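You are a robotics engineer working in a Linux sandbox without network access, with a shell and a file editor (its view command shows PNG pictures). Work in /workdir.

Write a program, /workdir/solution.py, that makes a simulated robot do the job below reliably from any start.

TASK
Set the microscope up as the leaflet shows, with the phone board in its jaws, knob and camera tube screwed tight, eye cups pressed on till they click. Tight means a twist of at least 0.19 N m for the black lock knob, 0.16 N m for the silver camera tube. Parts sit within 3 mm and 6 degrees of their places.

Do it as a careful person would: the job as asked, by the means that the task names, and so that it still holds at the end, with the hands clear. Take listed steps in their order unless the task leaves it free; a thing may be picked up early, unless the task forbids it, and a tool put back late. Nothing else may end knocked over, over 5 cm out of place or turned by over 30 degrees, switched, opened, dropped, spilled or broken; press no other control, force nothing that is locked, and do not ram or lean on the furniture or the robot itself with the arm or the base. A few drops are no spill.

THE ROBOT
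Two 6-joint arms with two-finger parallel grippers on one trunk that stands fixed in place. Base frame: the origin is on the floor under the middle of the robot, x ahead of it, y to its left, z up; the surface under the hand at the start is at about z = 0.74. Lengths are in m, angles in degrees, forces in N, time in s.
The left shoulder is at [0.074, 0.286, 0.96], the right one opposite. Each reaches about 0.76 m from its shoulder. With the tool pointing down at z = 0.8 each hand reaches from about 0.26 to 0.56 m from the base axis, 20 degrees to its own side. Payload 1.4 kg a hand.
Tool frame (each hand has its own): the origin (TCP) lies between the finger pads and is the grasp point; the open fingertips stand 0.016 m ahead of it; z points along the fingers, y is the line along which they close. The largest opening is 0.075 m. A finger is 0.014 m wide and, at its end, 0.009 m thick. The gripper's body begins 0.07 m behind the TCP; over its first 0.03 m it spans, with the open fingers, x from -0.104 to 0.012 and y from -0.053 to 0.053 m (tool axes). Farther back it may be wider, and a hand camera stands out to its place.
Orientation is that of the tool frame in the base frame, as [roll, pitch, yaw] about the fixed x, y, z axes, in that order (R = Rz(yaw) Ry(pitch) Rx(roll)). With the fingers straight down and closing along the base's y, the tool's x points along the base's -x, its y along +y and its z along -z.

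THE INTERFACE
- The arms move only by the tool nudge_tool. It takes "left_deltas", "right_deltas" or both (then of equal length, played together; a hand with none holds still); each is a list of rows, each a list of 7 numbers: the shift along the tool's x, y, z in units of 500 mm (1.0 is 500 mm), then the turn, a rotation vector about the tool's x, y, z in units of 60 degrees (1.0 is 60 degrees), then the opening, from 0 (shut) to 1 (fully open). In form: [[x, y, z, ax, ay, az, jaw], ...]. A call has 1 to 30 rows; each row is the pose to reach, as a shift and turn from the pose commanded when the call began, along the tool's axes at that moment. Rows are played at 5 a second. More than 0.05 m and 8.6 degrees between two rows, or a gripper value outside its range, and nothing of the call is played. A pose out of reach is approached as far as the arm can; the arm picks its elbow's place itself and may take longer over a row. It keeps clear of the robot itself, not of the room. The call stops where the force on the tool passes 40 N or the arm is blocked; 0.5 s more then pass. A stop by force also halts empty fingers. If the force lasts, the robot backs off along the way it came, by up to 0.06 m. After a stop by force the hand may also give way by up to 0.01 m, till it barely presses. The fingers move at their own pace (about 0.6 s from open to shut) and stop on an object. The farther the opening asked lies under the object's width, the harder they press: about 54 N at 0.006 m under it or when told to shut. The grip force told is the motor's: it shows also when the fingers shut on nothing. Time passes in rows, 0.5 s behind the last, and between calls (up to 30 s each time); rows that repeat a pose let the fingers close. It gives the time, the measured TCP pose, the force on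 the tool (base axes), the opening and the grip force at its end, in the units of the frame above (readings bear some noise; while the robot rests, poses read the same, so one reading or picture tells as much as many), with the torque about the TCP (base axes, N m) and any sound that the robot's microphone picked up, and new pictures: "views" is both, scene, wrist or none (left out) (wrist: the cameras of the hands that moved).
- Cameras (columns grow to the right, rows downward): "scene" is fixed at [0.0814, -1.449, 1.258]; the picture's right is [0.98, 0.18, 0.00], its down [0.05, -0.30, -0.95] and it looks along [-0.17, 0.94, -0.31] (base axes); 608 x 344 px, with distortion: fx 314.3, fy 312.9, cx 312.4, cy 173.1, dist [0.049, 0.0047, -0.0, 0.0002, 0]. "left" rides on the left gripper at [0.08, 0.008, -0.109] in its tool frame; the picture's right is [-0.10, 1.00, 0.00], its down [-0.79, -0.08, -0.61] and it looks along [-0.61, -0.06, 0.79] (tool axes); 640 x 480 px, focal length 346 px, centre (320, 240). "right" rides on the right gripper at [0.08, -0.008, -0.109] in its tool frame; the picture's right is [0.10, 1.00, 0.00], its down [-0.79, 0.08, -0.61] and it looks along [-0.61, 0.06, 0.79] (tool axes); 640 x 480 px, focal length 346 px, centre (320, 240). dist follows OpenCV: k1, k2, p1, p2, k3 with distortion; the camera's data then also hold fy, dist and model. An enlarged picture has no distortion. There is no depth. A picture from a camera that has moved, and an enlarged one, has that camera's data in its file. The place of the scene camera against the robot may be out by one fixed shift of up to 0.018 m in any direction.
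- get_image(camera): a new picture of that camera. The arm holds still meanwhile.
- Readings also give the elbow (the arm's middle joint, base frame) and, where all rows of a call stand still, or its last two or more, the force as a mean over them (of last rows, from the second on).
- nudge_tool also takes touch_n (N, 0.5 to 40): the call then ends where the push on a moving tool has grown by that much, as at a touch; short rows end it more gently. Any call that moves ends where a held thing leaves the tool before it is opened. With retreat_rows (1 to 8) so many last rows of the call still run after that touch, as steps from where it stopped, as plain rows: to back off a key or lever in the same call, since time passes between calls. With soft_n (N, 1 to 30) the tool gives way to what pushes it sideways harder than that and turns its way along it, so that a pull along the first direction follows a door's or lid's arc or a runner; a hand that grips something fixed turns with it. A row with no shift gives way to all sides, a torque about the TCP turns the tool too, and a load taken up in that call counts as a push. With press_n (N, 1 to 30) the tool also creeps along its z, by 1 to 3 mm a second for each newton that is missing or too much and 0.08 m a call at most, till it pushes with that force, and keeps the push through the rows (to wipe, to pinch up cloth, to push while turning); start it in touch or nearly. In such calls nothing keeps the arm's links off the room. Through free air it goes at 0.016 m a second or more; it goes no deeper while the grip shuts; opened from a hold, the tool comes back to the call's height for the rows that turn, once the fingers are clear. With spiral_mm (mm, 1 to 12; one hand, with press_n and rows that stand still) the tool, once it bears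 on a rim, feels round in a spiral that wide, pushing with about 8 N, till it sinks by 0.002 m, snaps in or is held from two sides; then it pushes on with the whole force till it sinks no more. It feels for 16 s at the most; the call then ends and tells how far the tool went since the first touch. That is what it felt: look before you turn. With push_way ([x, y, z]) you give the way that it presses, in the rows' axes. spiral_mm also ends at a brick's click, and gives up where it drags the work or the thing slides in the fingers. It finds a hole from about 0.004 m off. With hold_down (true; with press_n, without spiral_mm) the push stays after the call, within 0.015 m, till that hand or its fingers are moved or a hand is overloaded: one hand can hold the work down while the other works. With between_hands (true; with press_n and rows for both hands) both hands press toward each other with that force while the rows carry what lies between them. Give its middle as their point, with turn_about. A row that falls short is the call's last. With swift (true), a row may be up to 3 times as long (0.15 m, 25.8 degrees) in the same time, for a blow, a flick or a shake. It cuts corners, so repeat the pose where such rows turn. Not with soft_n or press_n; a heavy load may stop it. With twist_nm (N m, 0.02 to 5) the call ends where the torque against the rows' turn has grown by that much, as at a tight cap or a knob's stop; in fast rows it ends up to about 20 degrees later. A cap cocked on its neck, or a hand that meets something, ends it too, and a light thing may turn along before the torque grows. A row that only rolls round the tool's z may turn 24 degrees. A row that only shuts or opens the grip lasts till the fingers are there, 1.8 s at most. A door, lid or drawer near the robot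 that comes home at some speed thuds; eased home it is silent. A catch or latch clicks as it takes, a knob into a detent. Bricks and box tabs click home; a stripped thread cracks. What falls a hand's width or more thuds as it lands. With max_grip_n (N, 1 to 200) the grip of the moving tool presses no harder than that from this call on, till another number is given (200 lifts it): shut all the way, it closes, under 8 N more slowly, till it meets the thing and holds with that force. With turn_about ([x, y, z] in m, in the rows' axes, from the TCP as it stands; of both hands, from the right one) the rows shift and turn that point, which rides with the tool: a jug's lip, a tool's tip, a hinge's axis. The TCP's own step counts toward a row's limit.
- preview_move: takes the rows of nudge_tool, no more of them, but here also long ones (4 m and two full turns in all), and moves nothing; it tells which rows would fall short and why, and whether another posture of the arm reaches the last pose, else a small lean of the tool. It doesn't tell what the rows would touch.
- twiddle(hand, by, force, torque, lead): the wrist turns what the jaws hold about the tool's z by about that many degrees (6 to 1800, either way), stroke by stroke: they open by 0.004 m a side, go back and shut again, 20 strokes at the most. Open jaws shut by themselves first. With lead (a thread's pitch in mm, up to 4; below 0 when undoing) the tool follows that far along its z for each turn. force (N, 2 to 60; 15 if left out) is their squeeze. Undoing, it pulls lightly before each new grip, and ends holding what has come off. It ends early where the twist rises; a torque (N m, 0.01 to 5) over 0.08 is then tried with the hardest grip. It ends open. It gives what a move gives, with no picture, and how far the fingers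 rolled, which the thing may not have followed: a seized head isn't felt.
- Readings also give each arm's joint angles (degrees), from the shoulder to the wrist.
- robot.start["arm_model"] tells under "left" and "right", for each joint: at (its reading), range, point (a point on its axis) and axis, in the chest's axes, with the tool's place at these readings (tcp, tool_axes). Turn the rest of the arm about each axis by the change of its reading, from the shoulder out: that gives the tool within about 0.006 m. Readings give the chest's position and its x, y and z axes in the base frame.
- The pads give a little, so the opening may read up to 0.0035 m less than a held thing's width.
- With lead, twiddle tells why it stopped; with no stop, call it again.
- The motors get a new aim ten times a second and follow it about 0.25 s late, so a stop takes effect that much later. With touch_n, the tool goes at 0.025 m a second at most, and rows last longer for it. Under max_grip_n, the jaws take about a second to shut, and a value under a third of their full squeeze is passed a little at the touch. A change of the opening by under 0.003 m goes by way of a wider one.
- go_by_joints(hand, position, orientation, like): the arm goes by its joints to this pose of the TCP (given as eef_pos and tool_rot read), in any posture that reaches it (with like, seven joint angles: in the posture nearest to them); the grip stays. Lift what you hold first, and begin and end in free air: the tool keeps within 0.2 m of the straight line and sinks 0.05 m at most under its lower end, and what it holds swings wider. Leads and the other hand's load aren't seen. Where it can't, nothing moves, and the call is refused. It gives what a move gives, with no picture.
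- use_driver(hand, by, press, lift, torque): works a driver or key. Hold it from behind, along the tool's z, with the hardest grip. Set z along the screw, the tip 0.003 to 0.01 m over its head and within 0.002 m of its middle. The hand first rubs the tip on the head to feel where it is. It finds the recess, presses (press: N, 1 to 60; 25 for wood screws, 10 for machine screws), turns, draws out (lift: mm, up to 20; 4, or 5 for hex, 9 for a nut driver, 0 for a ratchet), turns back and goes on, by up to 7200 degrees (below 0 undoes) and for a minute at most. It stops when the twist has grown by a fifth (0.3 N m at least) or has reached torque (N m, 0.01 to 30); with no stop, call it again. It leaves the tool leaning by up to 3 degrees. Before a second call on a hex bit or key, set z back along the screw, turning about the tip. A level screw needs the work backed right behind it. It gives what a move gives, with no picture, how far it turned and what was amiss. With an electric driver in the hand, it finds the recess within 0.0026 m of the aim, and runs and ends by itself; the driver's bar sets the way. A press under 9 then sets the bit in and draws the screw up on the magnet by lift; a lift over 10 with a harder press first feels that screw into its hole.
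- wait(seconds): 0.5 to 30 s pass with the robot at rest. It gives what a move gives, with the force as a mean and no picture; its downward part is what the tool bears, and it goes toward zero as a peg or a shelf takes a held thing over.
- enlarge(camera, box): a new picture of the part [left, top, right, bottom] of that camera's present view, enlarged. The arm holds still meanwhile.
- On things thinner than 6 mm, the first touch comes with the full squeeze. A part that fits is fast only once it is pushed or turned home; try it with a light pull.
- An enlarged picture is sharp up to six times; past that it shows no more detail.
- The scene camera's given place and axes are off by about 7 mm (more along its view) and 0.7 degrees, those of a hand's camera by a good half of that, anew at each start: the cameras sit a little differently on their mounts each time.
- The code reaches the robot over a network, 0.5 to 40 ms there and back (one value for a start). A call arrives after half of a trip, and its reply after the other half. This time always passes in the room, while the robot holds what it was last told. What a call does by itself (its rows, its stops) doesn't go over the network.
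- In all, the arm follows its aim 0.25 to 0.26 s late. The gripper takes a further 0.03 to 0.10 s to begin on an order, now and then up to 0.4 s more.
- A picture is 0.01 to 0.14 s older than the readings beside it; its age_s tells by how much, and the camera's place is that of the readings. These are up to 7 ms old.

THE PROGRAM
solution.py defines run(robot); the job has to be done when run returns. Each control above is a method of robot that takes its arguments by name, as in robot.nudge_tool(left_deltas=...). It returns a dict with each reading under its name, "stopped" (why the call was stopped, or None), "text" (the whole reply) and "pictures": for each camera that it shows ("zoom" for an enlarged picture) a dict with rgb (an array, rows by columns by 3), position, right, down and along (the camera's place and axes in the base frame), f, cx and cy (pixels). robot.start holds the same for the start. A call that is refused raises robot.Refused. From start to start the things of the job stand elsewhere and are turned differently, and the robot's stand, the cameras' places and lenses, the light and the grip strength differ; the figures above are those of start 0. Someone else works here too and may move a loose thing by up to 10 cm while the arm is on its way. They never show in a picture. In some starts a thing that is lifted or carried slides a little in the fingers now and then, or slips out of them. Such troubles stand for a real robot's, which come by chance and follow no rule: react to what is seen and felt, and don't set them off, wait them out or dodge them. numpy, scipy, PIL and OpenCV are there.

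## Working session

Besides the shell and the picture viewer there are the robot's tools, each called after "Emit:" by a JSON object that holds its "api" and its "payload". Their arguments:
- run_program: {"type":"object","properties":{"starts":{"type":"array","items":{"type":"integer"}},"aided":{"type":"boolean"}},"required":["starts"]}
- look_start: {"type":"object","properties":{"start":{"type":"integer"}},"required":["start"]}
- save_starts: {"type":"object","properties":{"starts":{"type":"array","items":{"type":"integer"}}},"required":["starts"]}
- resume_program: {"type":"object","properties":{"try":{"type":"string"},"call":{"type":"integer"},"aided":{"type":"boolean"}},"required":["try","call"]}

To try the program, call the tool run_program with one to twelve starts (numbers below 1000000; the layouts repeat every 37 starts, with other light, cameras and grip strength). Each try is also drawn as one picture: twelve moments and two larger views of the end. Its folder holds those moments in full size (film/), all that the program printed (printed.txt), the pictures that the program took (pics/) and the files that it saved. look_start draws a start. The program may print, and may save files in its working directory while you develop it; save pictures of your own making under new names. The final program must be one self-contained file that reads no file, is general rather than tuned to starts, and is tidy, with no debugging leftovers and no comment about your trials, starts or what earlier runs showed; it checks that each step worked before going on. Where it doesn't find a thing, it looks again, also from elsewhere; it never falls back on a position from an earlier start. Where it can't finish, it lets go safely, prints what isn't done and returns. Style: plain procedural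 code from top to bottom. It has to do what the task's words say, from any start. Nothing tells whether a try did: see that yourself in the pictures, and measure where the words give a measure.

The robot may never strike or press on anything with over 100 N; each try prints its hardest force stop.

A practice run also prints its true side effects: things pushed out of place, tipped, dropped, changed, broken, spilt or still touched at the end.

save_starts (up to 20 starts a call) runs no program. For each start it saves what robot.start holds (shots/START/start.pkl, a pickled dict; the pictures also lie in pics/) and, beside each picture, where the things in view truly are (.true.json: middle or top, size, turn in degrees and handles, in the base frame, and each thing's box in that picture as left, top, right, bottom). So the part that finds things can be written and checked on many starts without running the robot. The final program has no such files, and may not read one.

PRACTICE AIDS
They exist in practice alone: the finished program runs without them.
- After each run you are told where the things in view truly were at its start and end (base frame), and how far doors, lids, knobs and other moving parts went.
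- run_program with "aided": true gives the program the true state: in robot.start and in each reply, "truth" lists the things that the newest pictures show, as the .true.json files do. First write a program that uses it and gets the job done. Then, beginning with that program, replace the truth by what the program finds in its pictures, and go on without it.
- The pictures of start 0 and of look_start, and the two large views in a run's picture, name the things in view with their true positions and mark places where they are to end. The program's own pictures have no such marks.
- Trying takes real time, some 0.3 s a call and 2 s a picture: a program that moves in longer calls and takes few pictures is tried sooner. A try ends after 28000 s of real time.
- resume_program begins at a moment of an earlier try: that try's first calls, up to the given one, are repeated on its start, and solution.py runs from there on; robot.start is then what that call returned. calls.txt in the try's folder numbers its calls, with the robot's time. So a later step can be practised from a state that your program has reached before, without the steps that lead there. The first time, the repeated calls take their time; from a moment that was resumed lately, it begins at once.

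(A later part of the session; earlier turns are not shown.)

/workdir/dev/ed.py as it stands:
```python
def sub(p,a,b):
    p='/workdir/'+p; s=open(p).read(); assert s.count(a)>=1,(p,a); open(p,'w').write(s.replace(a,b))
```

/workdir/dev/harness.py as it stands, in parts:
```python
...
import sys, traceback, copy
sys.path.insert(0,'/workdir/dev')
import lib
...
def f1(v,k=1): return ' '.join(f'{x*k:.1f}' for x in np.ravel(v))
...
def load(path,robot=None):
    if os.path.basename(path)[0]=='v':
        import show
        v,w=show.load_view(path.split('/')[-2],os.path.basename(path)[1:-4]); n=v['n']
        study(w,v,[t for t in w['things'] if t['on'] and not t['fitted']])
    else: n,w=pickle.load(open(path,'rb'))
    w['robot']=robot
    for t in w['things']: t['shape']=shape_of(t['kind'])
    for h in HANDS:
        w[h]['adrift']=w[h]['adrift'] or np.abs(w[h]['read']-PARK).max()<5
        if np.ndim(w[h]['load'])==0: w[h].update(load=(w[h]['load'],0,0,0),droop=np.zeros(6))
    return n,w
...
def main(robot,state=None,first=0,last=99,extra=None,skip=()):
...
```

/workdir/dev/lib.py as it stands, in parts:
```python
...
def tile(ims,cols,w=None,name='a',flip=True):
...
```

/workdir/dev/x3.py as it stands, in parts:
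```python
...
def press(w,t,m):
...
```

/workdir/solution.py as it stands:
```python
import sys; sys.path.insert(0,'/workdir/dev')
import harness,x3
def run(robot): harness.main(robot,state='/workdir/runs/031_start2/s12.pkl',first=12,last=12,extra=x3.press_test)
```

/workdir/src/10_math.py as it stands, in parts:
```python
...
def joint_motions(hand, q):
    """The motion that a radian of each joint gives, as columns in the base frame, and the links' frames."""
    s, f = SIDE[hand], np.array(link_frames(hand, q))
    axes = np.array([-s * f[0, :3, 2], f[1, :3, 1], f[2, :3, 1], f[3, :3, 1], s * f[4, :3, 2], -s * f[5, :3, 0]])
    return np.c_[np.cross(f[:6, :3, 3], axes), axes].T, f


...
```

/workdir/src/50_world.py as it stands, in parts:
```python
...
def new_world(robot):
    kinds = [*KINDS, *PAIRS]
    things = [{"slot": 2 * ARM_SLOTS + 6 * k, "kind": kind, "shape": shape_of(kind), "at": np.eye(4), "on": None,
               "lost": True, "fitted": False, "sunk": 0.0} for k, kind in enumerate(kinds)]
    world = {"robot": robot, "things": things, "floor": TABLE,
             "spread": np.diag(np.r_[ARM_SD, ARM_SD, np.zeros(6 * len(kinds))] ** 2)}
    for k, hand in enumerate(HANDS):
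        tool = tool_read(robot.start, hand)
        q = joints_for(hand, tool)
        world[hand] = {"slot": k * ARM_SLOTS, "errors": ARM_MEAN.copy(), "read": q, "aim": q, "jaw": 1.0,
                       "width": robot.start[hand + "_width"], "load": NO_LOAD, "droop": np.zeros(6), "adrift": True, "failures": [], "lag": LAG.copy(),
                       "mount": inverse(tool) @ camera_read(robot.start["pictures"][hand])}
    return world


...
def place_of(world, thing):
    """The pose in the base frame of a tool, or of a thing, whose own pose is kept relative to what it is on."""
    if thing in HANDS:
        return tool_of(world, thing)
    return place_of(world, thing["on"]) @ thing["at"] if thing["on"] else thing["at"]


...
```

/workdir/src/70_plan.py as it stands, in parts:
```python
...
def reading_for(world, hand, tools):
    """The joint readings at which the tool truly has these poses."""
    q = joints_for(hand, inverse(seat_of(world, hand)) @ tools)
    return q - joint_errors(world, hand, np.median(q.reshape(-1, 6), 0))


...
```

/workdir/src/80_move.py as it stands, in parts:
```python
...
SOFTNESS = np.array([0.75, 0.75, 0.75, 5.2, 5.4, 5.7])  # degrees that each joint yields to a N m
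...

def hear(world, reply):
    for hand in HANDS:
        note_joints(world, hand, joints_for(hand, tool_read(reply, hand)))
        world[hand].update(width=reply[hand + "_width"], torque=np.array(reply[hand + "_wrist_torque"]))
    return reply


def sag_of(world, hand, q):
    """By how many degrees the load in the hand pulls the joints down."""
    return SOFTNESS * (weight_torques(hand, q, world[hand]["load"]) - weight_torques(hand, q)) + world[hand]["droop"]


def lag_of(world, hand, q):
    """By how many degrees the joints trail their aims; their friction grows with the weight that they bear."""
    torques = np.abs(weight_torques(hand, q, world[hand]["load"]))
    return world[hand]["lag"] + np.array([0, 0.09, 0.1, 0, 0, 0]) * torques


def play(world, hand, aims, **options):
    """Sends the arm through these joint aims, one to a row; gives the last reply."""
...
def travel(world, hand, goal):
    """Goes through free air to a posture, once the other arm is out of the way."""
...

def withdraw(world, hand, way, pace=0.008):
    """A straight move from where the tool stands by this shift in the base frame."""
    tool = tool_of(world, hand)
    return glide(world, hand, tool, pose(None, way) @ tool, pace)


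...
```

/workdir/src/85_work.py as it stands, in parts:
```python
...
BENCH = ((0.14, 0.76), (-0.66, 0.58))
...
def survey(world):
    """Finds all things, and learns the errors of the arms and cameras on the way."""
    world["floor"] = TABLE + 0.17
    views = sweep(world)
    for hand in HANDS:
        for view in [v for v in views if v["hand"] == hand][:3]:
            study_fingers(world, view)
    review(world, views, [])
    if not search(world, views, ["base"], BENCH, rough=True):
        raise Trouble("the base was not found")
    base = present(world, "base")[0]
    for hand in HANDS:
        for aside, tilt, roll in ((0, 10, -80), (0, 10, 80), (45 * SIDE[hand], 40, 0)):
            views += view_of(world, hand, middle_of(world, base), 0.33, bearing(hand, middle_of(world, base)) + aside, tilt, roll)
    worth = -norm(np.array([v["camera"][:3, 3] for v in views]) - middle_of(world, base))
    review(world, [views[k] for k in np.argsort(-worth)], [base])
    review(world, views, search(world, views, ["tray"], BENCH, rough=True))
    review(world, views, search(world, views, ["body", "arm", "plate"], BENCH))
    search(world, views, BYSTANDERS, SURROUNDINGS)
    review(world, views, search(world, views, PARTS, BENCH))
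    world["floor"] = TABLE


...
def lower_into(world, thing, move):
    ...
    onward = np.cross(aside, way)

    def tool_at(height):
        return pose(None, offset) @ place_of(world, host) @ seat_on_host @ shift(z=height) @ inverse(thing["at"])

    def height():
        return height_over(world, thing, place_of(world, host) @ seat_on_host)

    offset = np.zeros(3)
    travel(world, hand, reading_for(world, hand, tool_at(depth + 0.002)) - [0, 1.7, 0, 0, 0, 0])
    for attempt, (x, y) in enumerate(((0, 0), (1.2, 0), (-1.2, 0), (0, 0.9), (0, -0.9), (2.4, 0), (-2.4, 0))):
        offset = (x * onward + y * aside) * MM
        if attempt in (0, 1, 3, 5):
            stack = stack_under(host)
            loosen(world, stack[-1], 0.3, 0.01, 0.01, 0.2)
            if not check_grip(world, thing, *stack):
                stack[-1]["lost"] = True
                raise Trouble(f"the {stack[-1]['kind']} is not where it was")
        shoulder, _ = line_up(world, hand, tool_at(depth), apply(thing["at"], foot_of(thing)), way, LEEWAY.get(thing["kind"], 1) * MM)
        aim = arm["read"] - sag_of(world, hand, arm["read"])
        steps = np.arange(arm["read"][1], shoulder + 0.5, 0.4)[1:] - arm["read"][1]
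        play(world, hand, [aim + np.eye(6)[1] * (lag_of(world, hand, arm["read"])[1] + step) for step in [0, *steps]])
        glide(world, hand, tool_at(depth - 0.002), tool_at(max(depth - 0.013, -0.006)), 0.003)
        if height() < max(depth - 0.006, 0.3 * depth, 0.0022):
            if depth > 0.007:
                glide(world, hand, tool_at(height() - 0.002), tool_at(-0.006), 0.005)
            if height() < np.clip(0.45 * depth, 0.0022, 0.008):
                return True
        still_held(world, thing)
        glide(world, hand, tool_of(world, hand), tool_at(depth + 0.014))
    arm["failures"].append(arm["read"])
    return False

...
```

```bash
cd /workdir && sed -n '1,200p' runs/033_start2/log.txt | cut -c1-330 | tail -42; python - <<'E'
import pickle
for k,t in pickle.load(open('/workdir/runs/033_start2/truth.pkl','rb')).items():
    if k[0] in ('label feeder','return label') or 'mailer' in k[0] or 'sheet' in k[0] or 'leaflet' in k[0] or 'stand' in k[0]: print({a:b for a,b in t.items() if a!='box'})
E
```

```text
[539 57s] MOVE cup ('left', np.float64(3.14), [(0, 0, 168), (1, 0, 168)], 'tilt', 0, '-8.9 44.7 95.0 41.5 91.7 64.8')
[544 76s]  look cup 0.82/0.6 [0.2 -0.8 -0.0 | 0.1 0.0 0.4] err 4.5 -1.9 1.1
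[545 78s]  follow 37.0 off(world) 0.1 1.9 -1.0 ang 0.2 F -0.4 0.9 1.8
[546 79s]  jaws 32.5 53.7
[547 81s]  follow 30.0 off(world) -2.5 0.1 -2.2 ang 0.7 F -0.5 -0.2 -3.3
[548 83s]  grip ('0.77', 'slid', '0.4')
[548 83s]  look cup 0.77/0.9 [0.0 -0.5 -0.4 | 0.4 -0.0 -0.0] err 4.1 -2.9 1.6
[548 88s] MOVE cup ('left', np.float64(1.63), [(1, 0, 240)], 'tilt', 26, '65.3 10.5 91.8 66.0 113.9 92.8')
[550 99s]  grip ('0.72', 'slid', '0.2')
[550 100s]  look base 0.74/1.0 err -3.6 -1.1 0.1 ; body 0.56/2.1 ; arm 0.56/0.7 ; column None ; eyepiece 0.77/1.3
[553 105s]  line_up miss 0.74
[555 110s]  follow 10.5 off(world) -5.0 -0.1 7.8 ang 0.9 F -3.1 -1.6 10.0
[555 110s]  h 3.2
[556 112s]  follow 17.3 off(world) -0.1 1.4 -0.9 ang 0.2 F 0.7 0.8 -2.9
[557 115s]  grip ('0.72', 'slid', '0.3')
[557 116s]  look base 0.77/0.9 err -3.8 -1.1 0.1 ; body 0.60/1.1 ; arm 0.60/0.8 ; column None ; eyepiece 0.81/0.9
[559 119s]  line_up miss 0.70
[561 124s]  follow 10.5 off(world) -4.5 -0.6 6.7 ang 0.9 F -0.8 -2.7 3.5
[561 124s]  h 2.0
[561 124s]  h 2.0
[561 124s] lowered True
[562 126s] SOUND ['heard: snap']
[562 126s] press 6 h -1.4 side -0.8 0.9 F -3.0 0.3 7.8 8.3 cmd 24.4 ['stopped', 'text', 'clock', 'chest position', 'chest axes', 'heard', 'truth', 'pictures']
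[563 128s] press 9 h -2.2 side -1.4 0.8 F -5.3 2.5 9.3 10.7 cmd 31.5 
[564 130s] press 12 h -2.5 side -1.5 0.8 F -6.2 1.3 11.5 13.1 cmd 39.1 
[565 132s] press 15 h -3.0 side -1.5 0.6 F -6.8 1.3 14.8 16.3 cmd 46.7 
[566 134s] press 18 h -3.5 side -1.7 0.6 F -8.1 -1.3 18.8 20.4 cmd 54.0 
[567 136s] press 21 h -5.1 side -1.8 0.1 F -10.6 0.8 19.4 22.1 cmd 60.4 
[568 138s] press 24 h -7.5 side -2.0 -0.6 F -11.2 -0.2 22.7 25.3 cmd 66.1 
[569 140s] press 27 h -9.2 side -3.4 -2.1 F -12.4 -0.1 23.0 26.1 cmd 71.7 
[570 142s] press 30 h -9.5 side -3.7 -1.8 F -13.5 -0.2 25.1 28.5 cmd 78.9 
[571 144s] press 33 h -10.1 side -3.9 -1.8 F -13.4 0.9 28.1 31.1 cmd 85.9 
[572 146s] press 36 h -10.7 side -4.1 -1.9 F -15.4 -1.0 30.0 33.7 cmd 92.8 
[573 147s] press 39 h -11.5 side -4.2 -2.0 F -16.8 -0.2 32.9 36.9 cmd 99.6 
[575 151s]  jaws 45.0 0.1
[576 152s]  follow 45.0 off(world) -0.4 1.6 -3.7 ang 0.7 F -0.5 4.7 -2.6
[577 155s]  look cup 0.88/1.3 [0.8 -0.5 0.5 | -0.0 -0.1 0.1] err -2.9 0.7 -0.1
```

```bash
cd /workdir && python - <<'E'
import sys; sys.path.insert(0,'/workdir/dev')
from ed import sub
sub('src/80_move.py','''def hear(world, reply):
''','''def hear(world, reply):
    world["clicked"] |= any(sound in str(reply.get("heard")) for sound in ("snap", "click"))
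''')
sub('src/50_world.py','"floor": TABLE,','"floor": TABLE, "clicked": False,')
sub('src/80_move.py','''def withdraw(world''','''def press(world, hand, touching, point, force):
    """From this posture, in which the tool or its load touches something, presses on a point with a force (N)."""
    torques = np.r_[force, np.cross(point, force)] @ joint_motions(hand, touching)[0]
    aim = touching + SOFTNESS * torques + np.clip(torques / 0.3, -1, 1) * lag_of(world, hand, touching)
    play(world, hand, np.linspace(world[hand]["aim"], aim - sag_of(world, hand, touching), 4)[1:])


def withdraw(world''')
sub('src/85_work.py','''        if height() < max(depth - 0.006, 0.3 * depth, 0.0022):
''','''        if thing["kind"] == "cup":
            touching = arm["read"]
            for newtons in (7, 11, 16, 22, 3) if height() < 0.005 else ():
                press(world, hand, touching, place_of(world, thing)[:3, 3], -way * (3 if world["clicked"] else newtons))
            if world["clicked"] or height() < 0:
                return True
        elif height() < max(depth - 0.006, 0.3 * depth, 0.0022):
''')
sub('src/85_work.py','''    offset = np.zeros(3)
    travel(world, hand, reading_for(world, hand, tool_at(depth + 0.002)) - [0, 1.7, 0, 0, 0, 0])
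''','''    offset = np.zeros(3)
    travel(world, hand, reading_for(world, hand, tool_at(depth + 0.002)) - [0, 1.7, 0, 0, 0, 0])
    world["clicked"] = False
''')
sub('dev/harness.py','''    w['robot']=robot
''','''    w['robot']=robot; w.setdefault('clicked',False)
''')
E
python - <<'E'
import sys; sys.path.insert(0,'/workdir/dev')
from harness import *
views,w=pickle.load(open('/workdir/runs/017_start0/search37.pkl','rb'))
print(len(views))
tile([(i,np.ascontiguousarray(v['rgb'][:,:,::-1])) for i,v in enumerate(views[:12])],4,330)
for v in views[:12]: print(v['hand'],f1(v['q']),f1(v['camera'][:3,3],1e3))
E
head -12 runs/017_start0/log.txt | cut -c1-200
```

```text
15
right -25.5 5.6 100.4 82.3 93.8 -19.6 189.2 -424.1 1099.1
right -21.3 15.0 77.7 81.5 87.6 -15.4 265.1 -424.4 1118.3
right -16.3 36.2 50.7 76.6 85.7 -10.2 382.0 -422.6 1084.5
right 22.5 44.2 36.5 83.4 96.1 27.3 380.8 -120.8 1085.8
right 28.4 20.9 69.8 83.3 93.2 34.1 267.1 -120.7 1116.1
right 52.8 -11.9 104.1 83.3 95.0 58.2 74.1 -121.7 1119.7
left -14.1 1.2 105.3 82.5 91.7 -8.3 180.0 356.1 1109.6
left -11.7 11.3 82.6 79.9 89.0 -6.0 255.3 359.5 1124.9
left -8.8 32.1 57.4 73.6 87.7 -2.8 369.7 359.6 1089.7
left 31.3 37.7 51.9 71.6 100.6 35.0 342.4 61.7 1066.8
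left 39.8 19.7 72.9 78.2 97.2 44.7 226.6 58.0 1109.0
left 42.9 1.0 93.0 83.7 83.9 68.1 141.8 56.7 1153.2
[4 6s] FAR -25.4 57.1 -64.2 55.7 4.5 -5.1 clock: 8.9|left_eef_pos: [0.198, 0.5616, 1.0456]|left_tool_rot: [179.4, 61.2, -118.2]|left_force: [3.2, 1.4, 2.3]|left_wrist_torque: [-0.13, 0.03, 0.05]|left_
[30 64s] FOUND base 414.3 -125.5 773.0 tilt 0
[37 91s] FOUND tray 315.1 174.0 750.5 tilt 0
[37 104s] FOUND arm 490.5 -450.6 765.0 tilt 0
[37 104s] FOUND body 363.2 -289.9 802.0 tilt 0
[37 104s] FOUND plate 722.8 499.0 745.0 tilt 0
[37 117s] FOUND leaflet 684.2 -194.7 867.6 tilt 0
[37 117s] FOUND box 411.2 592.5 775.5 tilt 0
[37 117s] FOUND carton 790.2 344.3 825.0 tilt 0
[37 153s] FOUND knob 224.9 -99.5 749.5 tilt 0
[37 153s] FOUND sleeve 465.1 -277.5 764.0 tilt 0
[37 153s] FOUND camera 528.2 26.6 768.0 tilt 0
```

View /workdir/tmp/a.png

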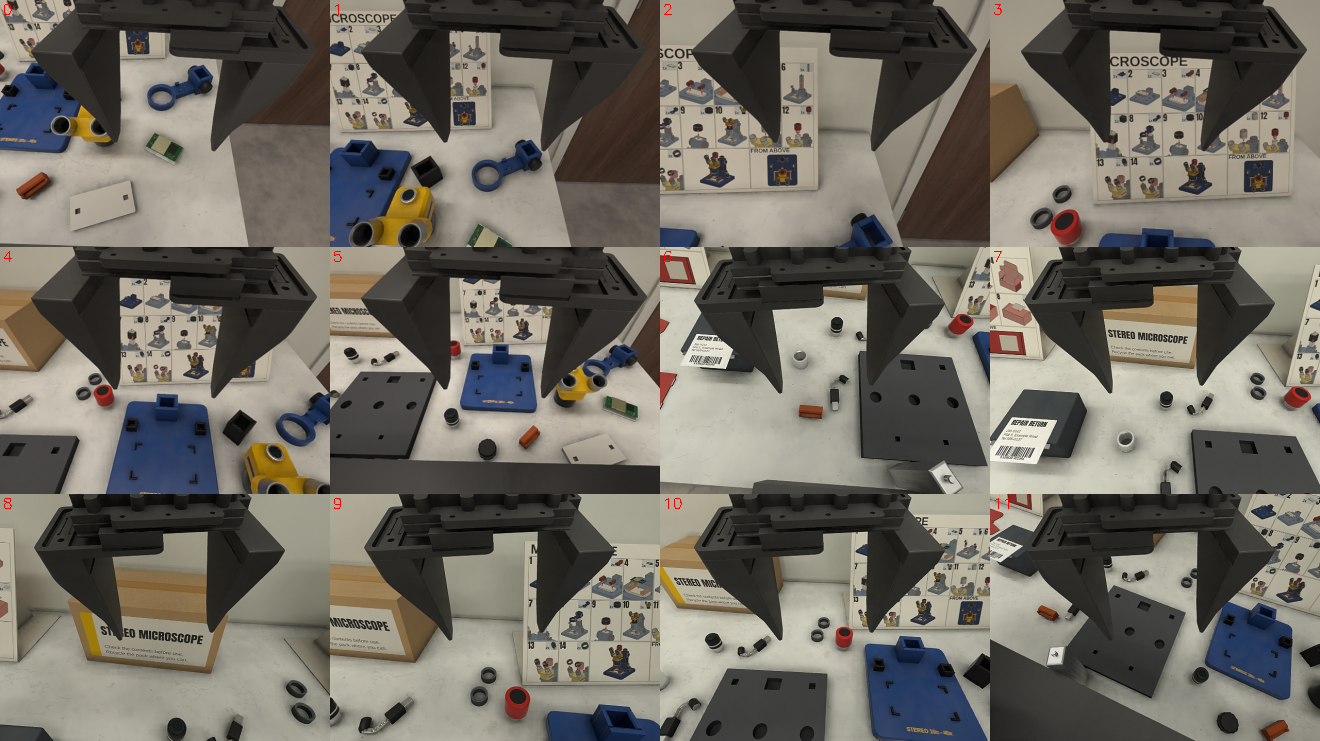

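```bash
cd /workdir && python - <<'E'
import sys; sys.path.insert(0,'/workdir/dev')
from ed import sub
sub('src/85_work.py','''["body", "arm", "plate"], BENCH''','''["body", "arm"], BENCH''')
E
cat > solution.py <<'E'
import sys; sys.path.insert(0,'/workdir/dev')
import harness
def run(robot): harness.main(robot,first=0,last=0)
E
```

```text
(no output)
```

Emit:
{"api": "run_program", "payload": {"starts": [0,1,3,4,5,6,7,8,9,10], "aided": true}}

```text
start 0: the program ran to its end; ended at 123 s after 51 calls; force stops 0; side effects: none; picture: runs/034_start0/film.png
truly, at the start (base frame, m): microscope base middle [0.422, -0.122, 0.773], turned -92.0 degrees; white stage plate middle [0.222, -0.313, 0.745], turned -73.0 degrees; spot lamp middle [0.511, 0.251, 0.749], turned -88.0 degrees; brown board jaw middle [0.248, -0.186, 0.753], turned 45.0 degrees; spot lamp middle [0.33, 0.323, 0.749], turned 129.0 degrees; green phone board middle [0.334, -0.42, 0.754], turned -118.0 degrees; square column middle [0.181, 0.217, 0.817], turned -151.0 degrees; black spacer sleeve middle [0.46, -0.279, 0.764], turned -47.0 degrees; blue focus arm middle [0.487, -0.45, 0.765], turned -154.0 degrees; binocular body middle [0.359, -0.29, 0.802], turned -90.0 degrees; eyepiece middle [0.498, 0.338, 0.766], turned -73.0 degrees; eyepiece middle [0.283, -0.017, 0.766], turned -175.0 degrees; red eyepiece camera middle [0.527, 0.024, 0.768], turned 121.0 degrees; black lock knob middle [0.225, -0.098, 0.749], turned 159.0 degrees; rubber eye cup middle [0.608, 0.078, 0.747], turned 1.0 degrees; rubber eye cup middle [0.556, 0.092, 0.747], turned 7.0 degrees
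truly, at the end (base frame, m): microscope base middle [0.422, -0.122, 0.773], turned -92.0 degrees; white stage plate middle [0.222, -0.313, 0.745], turned -73.0 degrees; brown board jaw middle [0.28, 0.381, 0.753], turned -1.0 degrees; spot lamp middle [0.511, 0.251, 0.749], turned -88.0 degrees; brown board jaw middle [0.248, -0.186, 0.753], turned 45.0 degrees; spot lamp middle [0.33, 0.323, 0.749], turned 129.0 degrees; green phone board middle [0.334, -0.42, 0.754], turned -118.0 degrees; square column middle [0.181, 0.217, 0.817], turned -151.0 degrees; black spacer sleeve middle [0.46, -0.279, 0.764], turned -47.0 degrees; blue focus arm middle [0.487, -0.45, 0.765], turned -154.0 degrees; binocular body middle [0.359, -0.29, 0.802], turned -90.0 degrees; eyepiece middle [0.498, 0.338, 0.766], turned -73.0 degrees; eyepiece middle [0.283, -0.017, 0.766], turned -175.0 degrees; red eyepiece camera middle [0.527, 0.024, 0.768], turned 121.0 degrees; black lock knob middle [0.225, -0.098, 0.749], turned 159.0 degrees; rubber eye cup middle [0.608, 0.078, 0.747], turned 1.0 degrees

start 1: the program ran to its end; ended at 118 s after 47 calls; force stops 0; side effects: none; picture: runs/034_start1/film.png
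truly, at the start (base frame, m): microscope base middle [0.484, -0.18, 0.773], turned -89.0 degrees; white stage plate middle [0.353, -0.365, 0.745], turned -102.0 degrees; brown board jaw middle [0.411, -0.035, 0.753], turned 11.0 degrees; spot lamp middle [0.703, 0.11, 0.749], turned -47.0 degrees; brown board jaw middle [0.496, 0.28, 0.753], turned -38.0 degrees; spot lamp middle [0.581, 0.09, 0.759], turned -88.0 degrees; green phone board middle [0.338, -0.482, 0.754], turned -85.0 degrees; square column middle [0.376, 0.349, 0.817], turned -122.0 degrees; black spacer sleeve middle [0.478, -0.503, 0.764], turned -52.0 degrees; blue focus arm middle [0.625, -0.518, 0.765], turned -66.0 degrees; binocular body middle [0.494, -0.364, 0.802], turned -72.0 degrees; eyepiece middle [0.391, 0.244, 0.766], turned 176.0 degrees; eyepiece middle [0.639, -0.114, 0.766], turned 116.0 degrees; red eyepiece camera middle [0.599, 0.18, 0.768], turned -11.0 degrees; black lock knob middle [0.619, -0.396, 0.749], turned -90.0 degrees; rubber eye cup middle [0.67, 0.373, 0.747], turned 56.0 degrees
truly, at the end (base frame, m): microscope base middle [0.484, -0.18, 0.773], turned -89.0 degrees; white stage plate middle [0.353, -0.365, 0.745], turned -102.0 degrees; brown board jaw middle [0.411, -0.035, 0.753], turned 11.0 degrees; spot lamp middle [0.703, 0.11, 0.749], turned -47.0 degrees; spot lamp middle [0.581, 0.09, 0.759], turned -88.0 degrees; green phone board middle [0.338, -0.482, 0.754], turned -85.0 degrees; square column middle [0.376, 0.349, 0.817], turned -122.0 degrees; black spacer sleeve middle [0.478, -0.503, 0.764], turned -52.0 degrees; blue focus arm middle [0.625, -0.518, 0.765], turned -66.0 degrees; binocular body middle [0.494, -0.364, 0.802], turned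 -72.0 degrees; eyepiece middle [0.391, 0.244, 0.766], turned 176.0 degrees; eyepiece middle [0.639, -0.114, 0.766], turned 116.0 degrees; red eyepiece camera middle [0.599, 0.18, 0.768], turned -11.0 degrees; black lock knob middle [0.619, -0.396, 0.749], turned -90.0 degrees; silver camera tube middle [0.709, 0.25, 0.757], turned -21.0 degrees; packing insert middle [0.47, 0.12, 0.75], turned -90.0 degrees

start 3: the program ran to its end; ended at 112 s after 47 calls; force stops 0; side effects: none; picture: runs/034_start3/film.png
truly, at the start (base frame, m): microscope base middle [0.403, -0.05, 0.773], turned -90.0 degrees; white stage plate middle [0.338, -0.223, 0.745], turned -8.0 degrees; brown board jaw middle [0.42, 0.073, 0.753], turned -84.0 degrees; spot lamp middle [0.351, 0.477, 0.749], turned 63.0 degrees; brown board jaw middle [0.552, 0.072, 0.75], turned -175.0 degrees; spot lamp middle [0.287, 0.268, 0.749], turned -122.0 degrees; green phone board middle [0.287, -0.312, 0.754], turned -94.0 degrees; square column middle [0.563, 0.428, 0.817], turned 155.0 degrees; black spacer sleeve middle [0.559, -0.206, 0.764], turned -141.0 degrees; blue focus arm middle [0.483, -0.363, 0.765], turned 45.0 degrees; binocular body middle [0.582, -0.102, 0.802], turned 5.0 degrees; eyepiece middle [0.291, 0.354, 0.766], turned 41.0 degrees; eyepiece middle [0.443, 0.367, 0.766], turned 89.0 degrees; red eyepiece camera middle [0.658, 0.313, 0.768], turned -2.0 degrees; black lock knob middle [0.477, -0.216, 0.749], turned 133.0 degrees; rubber eye cup middle [0.597, 0.22, 0.747], turned 149.0 degrees
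truly, at the end (base frame, m): microscope base middle [0.403, -0.05, 0.773], turned -90.0 degrees; white stage plate middle [0.338, -0.223, 0.745], turned -8.0 degrees; brown board jaw middle [0.42, 0.073, 0.753], turned -84.0 degrees; spot lamp middle [0.351, 0.477, 0.749], turned 63.0 degrees; brown board jaw middle [0.552, 0.072, 0.75], turned -175.0 degrees; spot lamp middle [0.287, 0.268, 0.749], turned -122.0 degrees; green phone board middle [0.287, -0.312, 0.754], turned -94.0 degrees; square column middle [0.563, 0.428, 0.817], turned 155.0 degrees; black spacer sleeve middle [0.559, -0.206, 0.764], turned -141.0 degrees; blue focus arm middle [0.483, -0.363, 0.765], turned 45.0 degrees; binocular body middle [0.582, -0.102, 0.802], turned 5.0 degrees; eyepiece middle [0.443, 0.367, 0.766], turned 89.0 degrees; red eyepiece camera middle [0.658, 0.313, 0.768], turned -2.0 degrees; black lock knob middle [0.477, -0.216, 0.749], turned 133.0 degrees; rubber eye cup middle [0.597, 0.22, 0.747], turned 149.0 degrees; rubber eye cup middle [0.505, 0.413, 0.747], turned 57.0 degrees

start 4: the program ran to its end; ended at 118 s after 47 calls; force stops 0; side effects: none; picture: runs/034_start4/film.png
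truly, at the start (base frame, m): microscope base middle [0.334, -0.116, 0.773], turned 91.0 degrees; white stage plate middle [0.271, -0.326, 0.745], turned -93.0 degrees; spot lamp middle [0.5, 0.026, 0.749], turned -62.0 degrees; brown board jaw middle [0.516, 0.132, 0.753], turned 19.0 degrees; spot lamp middle [0.579, -0.042, 0.749], turned 23.0 degrees; green phone board middle [0.321, -0.472, 0.754], turned -116.0 degrees; square column middle [0.63, 0.179, 0.817], turned 116.0 degrees; black spacer sleeve middle [0.584, -0.232, 0.764], turned 118.0 degrees; blue focus arm middle [0.544, -0.469, 0.765], turned -73.0 degrees; binocular body middle [0.446, -0.301, 0.802], turned -90.0 degrees; eyepiece middle [0.295, 0.341, 0.766], turned -150.0 degrees; eyepiece middle [0.378, 0.309, 0.766], turned 15.0 degrees; red eyepiece camera middle [0.508, -0.096, 0.768], turned -167.0 degrees; black lock knob middle [0.356, -0.39, 0.749], turned -17.0 degrees; rubber eye cup middle [0.281, 0.4, 0.747], turned 10.0 degrees; silver camera tube middle [0.442, 0.407, 0.757], turned -134.0 degrees
truly, at the end (base frame, m): microscope base middle [0.334, -0.116, 0.773], turned 91.0 degrees; white stage plate middle [0.271, -0.326, 0.745], turned -93.0 degrees; spot lamp middle [0.5, 0.026, 0.749], turned -62.0 degrees; brown board jaw middle [0.516, 0.132, 0.753], turned 19.0 degrees; spot lamp middle [0.579, -0.042, 0.749], turned 23.0 degrees; green phone board middle [0.321, -0.472, 0.754], turned -116.0 degrees; square column middle [0.63, 0.179, 0.817], turned 116.0 degrees; black spacer sleeve middle [0.584, -0.232, 0.764], turned 118.0 degrees; blue focus arm middle [0.544, -0.469, 0.765], turned -73.0 degrees; binocular body middle [0.446, -0.301, 0.802], turned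 -90.0 degrees; eyepiece middle [0.295, 0.341, 0.766], turned -150.0 degrees; eyepiece middle [0.378, 0.309, 0.766], turned 15.0 degrees; red eyepiece camera middle [0.508, -0.096, 0.768], turned -167.0 degrees; black lock knob middle [0.356, -0.39, 0.749], turned -17.0 degrees; rubber eye cup middle [0.526, 0.334, 0.747], turned 174.0 degrees; silver camera tube middle [0.442, 0.407, 0.757], turned -134.0 degrees

start 5: the program ran to its end; ended at 116 s after 47 calls; force stops 0; side effects: none; picture: runs/034_start5/film.png
truly, at the start (base frame, m): microscope base middle [0.409, -0.129, 0.773], turned 178.0 degrees; white stage plate middle [0.315, -0.322, 0.745], turned -84.0 degrees; brown board jaw middle [0.341, 0.375, 0.753], turned -12.0 degrees; spot lamp middle [0.617, 0.206, 0.749], turned -136.0 degrees; brown board jaw middle [0.561, 0.122, 0.75], turned -117.0 degrees; spot lamp middle [0.558, 0.051, 0.749], turned 72.0 degrees; green phone board middle [0.283, -0.471, 0.754], turned -89.0 degrees; square column middle [0.418, 0.379, 0.817], turned -64.0 degrees; black spacer sleeve middle [0.475, -0.439, 0.764], turned -13.0 degrees; blue focus arm middle [0.68, -0.495, 0.765], turned 80.0 degrees; binocular body middle [0.459, -0.336, 0.802], turned -95.0 degrees; eyepiece middle [0.42, 0.2, 0.771], turned -90.0 degrees; eyepiece middle [0.579, -0.085, 0.766], turned 5.0 degrees; red eyepiece camera middle [0.589, -0.016, 0.768], turned 165.0 degrees; black lock knob middle [0.573, -0.251, 0.749], turned 98.0 degrees; silver camera tube middle [0.368, 0.276, 0.757], turned 149.0 degrees
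truly, at the end (base frame, m): microscope base middle [0.409, -0.129, 0.773], turned 178.0 degrees; white stage plate middle [0.315, -0.322, 0.745], turned -84.0 degrees; spot lamp middle [0.617, 0.206, 0.749], turned -136.0 degrees; brown board jaw middle [0.561, 0.122, 0.75], turned -117.0 degrees; spot lamp middle [0.558, 0.051, 0.749], turned 72.0 degrees; green phone board middle [0.283, -0.471, 0.754], turned -89.0 degrees; square column middle [0.418, 0.379, 0.817], turned -64.0 degrees; black spacer sleeve middle [0.475, -0.439, 0.764], turned -13.0 degrees; blue focus arm middle [0.68, -0.495, 0.765], turned 80.0 degrees; binocular body middle [0.459, -0.336, 0.802], turned -95.0 degrees; eyepiece middle [0.42, 0.2, 0.771], turned -90.0 degrees; eyepiece middle [0.579, -0.085, 0.766], turned 5.0 degrees; red eyepiece camera middle [0.589, -0.016, 0.768], turned 165.0 degrees; black lock knob middle [0.573, -0.251, 0.749], turned 98.0 degrees; silver camera tube middle [0.368, 0.276, 0.757], turned 149.0 degrees; packing insert middle [0.42, 0.12, 0.75], turned -90.0 degrees

start 6: the program ran to its end; ended at 119 s after 48 calls; force stops 0; side effects: none; picture: runs/034_start6/film.png
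truly, at the start (base frame, m): microscope base middle [0.271, -0.123, 0.773], turned -93.0 degrees; white stage plate middle [0.215, -0.298, 0.745], turned -94.0 degrees; spot lamp middle [0.391, 0.021, 0.749], turned -66.0 degrees; spot lamp middle [0.495, -0.114, 0.749], turned 64.0 degrees; green phone board middle [0.296, -0.378, 0.754], turned -96.0 degrees; square column middle [0.214, 0.353, 0.817], turned -25.0 degrees; black spacer sleeve middle [0.572, -0.45, 0.764], turned 86.0 degrees; blue focus arm middle [0.36, -0.499, 0.765], turned -81.0 degrees; binocular body middle [0.407, -0.362, 0.802], turned -63.0 degrees; eyepiece middle [0.233, 0.015, 0.766], turned -110.0 degrees; eyepiece middle [0.513, 0.381, 0.766], turned -47.0 degrees; red eyepiece camera middle [0.517, 0.272, 0.768], turned 66.0 degrees; black lock knob middle [0.549, -0.357, 0.749], turned -89.0 degrees; rubber eye cup middle [0.508, 0.163, 0.747], turned -153.0 degrees; rubber eye cup middle [0.315, 0.397, 0.747], turned 133.0 degrees; silver camera tube middle [0.404, 0.37, 0.757], turned 132.0 degrees
truly, at the end (base frame, m): microscope base middle [0.271, -0.123, 0.773], turned -93.0 degrees; white stage plate middle [0.215, -0.298, 0.745], turned -94.0 degrees; spot lamp middle [0.391, 0.021, 0.749], turned -66.0 degrees; spot lamp middle [0.495, -0.114, 0.749], turned 64.0 degrees; green phone board middle [0.296, -0.378, 0.754], turned -96.0 degrees; square column middle [0.214, 0.353, 0.817], turned -25.0 degrees; black spacer sleeve middle [0.572, -0.45, 0.764], turned 86.0 degrees; blue focus arm middle [0.36, -0.499, 0.765], turned -81.0 degrees; binocular body middle [0.407, -0.362, 0.802], turned -63.0 degrees; eyepiece middle [0.233, 0.015, 0.766], turned -110.0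 degrees; eyepiece middle [0.513, 0.381, 0.766], turned -47.0 degrees; red eyepiece camera middle [0.517, 0.272, 0.768], turned 66.0 degrees; black lock knob middle [0.549, -0.357, 0.749], turned -89.0 degrees; rubber eye cup middle [0.508, 0.163, 0.747], turned -153.0 degrees; rubber eye cup middle [0.315, 0.397, 0.747], turned 133.0 degrees; silver camera tube middle [0.404, 0.37, 0.757], turned 132.0 degrees

start 7: the program ran to its end; ended at 114 s after 47 calls; force stops 0; side effects: none; picture: runs/034_start7/film.png
truly, at the start (base frame, m): microscope base middle [0.454, -0.15, 0.773], turned -90.0 degrees; white stage plate middle [0.397, -0.328, 0.745], turned -70.0 degrees; brown board jaw middle [0.364, 0.261, 0.753], turned 15.0 degrees; spot lamp middle [0.433, 0.277, 0.749], turned 110.0 degrees; brown board jaw middle [0.538, 0.34, 0.753], turned -162.0 degrees; spot lamp middle [0.369, -0.022, 0.749], turned -10.0 degrees; green phone board middle [0.412, -0.485, 0.754], turned -68.0 degrees; square column middle [0.623, 0.055, 0.817], turned 134.0 degrees; blue focus arm middle [0.555, -0.512, 0.765], turned 49.0 degrees; binocular body middle [0.529, -0.35, 0.802], turned -166.0 degrees; eyepiece middle [0.335, 0.099, 0.766], turned 137.0 degrees; eyepiece middle [0.471, 0.339, 0.766], turned 30.0 degrees; red eyepiece camera middle [0.63, 0.216, 0.768], turned 45.0 degrees; black lock knob middle [0.423, -0.582, 0.749], turned 108.0 degrees; rubber eye cup middle [0.388, 0.395, 0.747], turned -91.0 degrees; silver camera tube middle [0.655, 0.125, 0.757], turned 28.0 degrees
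truly, at the end (base frame, m): microscope base middle [0.454, -0.15, 0.773], turned -90.0 degrees; white stage plate middle [0.397, -0.328, 0.745], turned -70.0 degrees; spot lamp middle [0.433, 0.277, 0.749], turned 110.0 degrees; brown board jaw middle [0.538, 0.34, 0.753], turned -162.0 degrees; spot lamp middle [0.369, -0.022, 0.749], turned -10.0 degrees; green phone board middle [0.412, -0.485, 0.754], turned -68.0 degrees; square column middle [0.623, 0.055, 0.817], turned 134.0 degrees; black spacer sleeve middle [0.653, -0.173, 0.764], turned 152.0 degrees; blue focus arm middle [0.555, -0.512, 0.765], turned 49.0 degrees; binocular body middle [0.529, -0.35, 0.802], turned -166.0 degrees; eyepiece middle [0.335, 0.099, 0.766], turned 137.0 degrees; eyepiece middle [0.471, 0.339, 0.766], turned 30.0 degrees; red eyepiece camera middle [0.63, 0.216, 0.768], turned 45.0 degrees; black lock knob middle [0.423, -0.582, 0.749], turned 108.0 degrees; rubber eye cup middle [0.656, -0.086, 0.747], turned 167.0 degrees; silver camera tube middle [0.655, 0.125, 0.757], turned 28.0 degrees

start 8: the program ran to its end; ended at 112 s after 46 calls; force stops 0; side effects: none; picture: runs/034_start8/film.png
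truly, at the start (base frame, m): microscope base middle [0.352, -0.013, 0.773], turned -93.0 degrees; white stage plate middle [0.25, -0.196, 0.745], turned -89.0 degrees; brown board jaw middle [0.302, 0.402, 0.753], turned -112.0 degrees; brown board jaw middle [0.37, 0.469, 0.753], turned 130.0 degrees; spot lamp middle [0.269, 0.133, 0.749], turned 115.0 degrees; green phone board middle [0.254, -0.359, 0.754], turned -106.0 degrees; square column middle [0.509, 0.034, 0.817], turned 93.0 degrees; black spacer sleeve middle [0.597, -0.013, 0.764], turned 175.0 degrees; blue focus arm middle [0.427, -0.4, 0.765], turned -86.0 degrees; binocular body middle [0.377, -0.23, 0.802], turned 7.0 degrees; eyepiece middle [0.579, 0.364, 0.766], turned 141.0 degrees; eyepiece middle [0.496, 0.156, 0.766], turned -32.0 degrees; red eyepiece camera middle [0.401, 0.136, 0.768], turned 7.0 degrees; black lock knob middle [0.467, -0.249, 0.749], turned -99.0 degrees; rubber eye cup middle [0.465, 0.43, 0.747], turned 149.0 degrees; silver camera tube middle [0.549, 0.267, 0.757], turned 96.0 degrees
truly, at the end (base frame, m): microscope base middle [0.352, -0.013, 0.773], turned -93.0 degrees; white stage plate middle [0.25, -0.196, 0.745], turned -89.0 degrees; brown board jaw middle [0.37, 0.469, 0.753], turned 130.0 degrees; spot lamp middle [0.269, 0.133, 0.749], turned 115.0 degrees; green phone board middle [0.254, -0.359, 0.754], turned -106.0 degrees; square column middle [0.509, 0.034, 0.817], turned 93.0 degrees; black spacer sleeve middle [0.597, -0.013, 0.764], turned 175.0 degrees; blue focus arm middle [0.427, -0.4, 0.765], turned -86.0 degrees; binocular body middle [0.377, -0.23, 0.802], turned 7.0 degrees; eyepiece middle [0.579, 0.364, 0.766], turned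 141.0 degrees; eyepiece middle [0.496, 0.156, 0.766], turned -32.0 degrees; red eyepiece camera middle [0.401, 0.136, 0.768], turned 7.0 degrees; black lock knob middle [0.467, -0.249, 0.749], turned -99.0 degrees; rubber eye cup middle [0.567, 0.106, 0.747], turned -78.0 degrees; silver camera tube middle [0.549, 0.267, 0.757], turned 96.0 degrees; packing insert middle [0.37, 0.27, 0.75], turned -90.0 degrees

start 9: the program ran to its end; ended at 127 s after 53 calls; force stops 0; side effects: none; picture: runs/034_start9/film.png
truly, at the start (base frame, m): microscope base middle [0.4, -0.174, 0.773], turned -96.0 degrees; white stage plate middle [0.327, -0.375, 0.745], turned -86.0 degrees; brown board jaw middle [0.607, 0.04, 0.753], turned 134.0 degrees; spot lamp middle [0.552, 0.33, 0.749], turned 87.0 degrees; brown board jaw middle [0.611, -0.125, 0.753], turned 146.0 degrees; spot lamp middle [0.581, -0.075, 0.749], turned -32.0 degrees; green phone board middle [0.316, -0.515, 0.754], turned -80.0 degrees; square column middle [0.314, 0.326, 0.817], turned -128.0 degrees; black spacer sleeve middle [0.639, -0.431, 0.764], turned -89.0 degrees; blue focus arm middle [0.491, -0.525, 0.765], turned -68.0 degrees; binocular body middle [0.491, -0.346, 0.802], turned -86.0 degrees; eyepiece middle [0.416, 0.324, 0.766], turned 89.0 degrees; eyepiece middle [0.286, 0.264, 0.766], turned -115.0 degrees; red eyepiece camera middle [0.663, 0.213, 0.768], turned 16.0 degrees; black lock knob middle [0.561, -0.232, 0.749], turned -67.0 degrees; rubber eye cup middle [0.579, 0.162, 0.747], turned -67.0 degrees
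truly, at the end (base frame, m): microscope base middle [0.4, -0.174, 0.773], turned -96.0 degrees; white stage plate middle [0.327, -0.375, 0.745], turned -86.0 degrees; brown board jaw middle [0.607, 0.04, 0.753], turned 134.0 degrees; spot lamp middle [0.552, 0.33, 0.749], turned 87.0 degrees; brown board jaw middle [0.611, -0.125, 0.753], turned 146.0 degrees; spot lamp middle [0.581, -0.075, 0.749], turned -32.0 degrees; green phone board middle [0.316, -0.515, 0.754], turned -80.0 degrees; square column middle [0.314, 0.326, 0.817], turned -128.0 degrees; black spacer sleeve middle [0.639, -0.431, 0.764], turned -89.0 degrees; blue focus arm middle [0.491, -0.525, 0.765], turned -68.0 degrees; binocular body middle [0.491, -0.346, 0.802], turned -86.0 degrees; eyepiece middle [0.416, 0.324, 0.766], turned 89.0 degrees; eyepiece middle [0.286, 0.264, 0.766], turned -115.0 degrees; red eyepiece camera middle [0.663, 0.213, 0.768], turned 16.0 degrees; black lock knob middle [0.561, -0.232, 0.749], turned -67.0 degrees; rubber eye cup middle [0.579, 0.162, 0.747], turned -67.0 degrees

start 10: the program ran to its end; ended at 117 s after 47 calls; force stops 0; side effects: none; picture: runs/034_start10/film.png
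truly, at the start (base frame, m): microscope base middle [0.346, -0.11, 0.773], turned -87.0 degrees; white stage plate middle [0.257, -0.305, 0.745], turned -112.0 degrees; brown board jaw middle [0.465, 0.358, 0.75], turned -144.0 degrees; brown board jaw middle [0.265, 0.026, 0.75], turned -121.0 degrees; spot lamp middle [0.534, -0.048, 0.749], turned -144.0 degrees; green phone board middle [0.258, -0.481, 0.754], turned -85.0 degrees; square column middle [0.53, 0.293, 0.817], turned 40.0 degrees; black spacer sleeve middle [0.499, -0.146, 0.764], turned -70.0 degrees; blue focus arm middle [0.413, -0.465, 0.765], turned -88.0 degrees; binocular body middle [0.391, -0.334, 0.802], turned 114.0 degrees; eyepiece middle [0.537, 0.187, 0.766], turned -14.0 degrees; eyepiece middle [0.371, 0.028, 0.766], turned 98.0 degrees; red eyepiece camera middle [0.529, 0.073, 0.768], turned -154.0 degrees; black lock knob middle [0.601, -0.462, 0.749], turned -44.0 degrees; rubber eye cup middle [0.428, 0.353, 0.747], turned -118.0 degrees; rubber eye cup middle [0.317, 0.416, 0.747], turned -62.0 degrees
truly, at the end (base frame, m): microscope base middle [0.346, -0.11, 0.773], turned -87.0 degrees; white stage plate middle [0.257, -0.305, 0.745], turned -112.0 degrees; brown board jaw middle [0.465, 0.358, 0.75], turned -144.0 degrees; brown board jaw middle [0.265, 0.026, 0.75], turned -121.0 degrees; spot lamp middle [0.534, -0.048, 0.749], turned -144.0 degrees; green phone board middle [0.258, -0.481, 0.754], turned -85.0 degrees; square column middle [0.53, 0.293, 0.817], turned 40.0 degrees; black spacer sleeve middle [0.499, -0.146, 0.764], turned -70.0 degrees; blue focus arm middle [0.413, -0.465, 0.765], turned -88.0 degrees; binocular body middle [0.391, -0.334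, 0.802], turned 114.0 degrees; eyepiece middle [0.537, 0.187, 0.766], turned -14.0 degrees; eyepiece middle [0.371, 0.028, 0.766], turned 98.0 degrees; red eyepiece camera middle [0.529, 0.073, 0.768], turned -154.0 degrees; black lock knob middle [0.601, -0.462, 0.749], turned -44.0 degrees; rubber eye cup middle [0.428, 0.353, 0.747], turned -118.0 degrees; silver camera tube middle [0.298, 0.345, 0.757], turned -64.0 degrees
```

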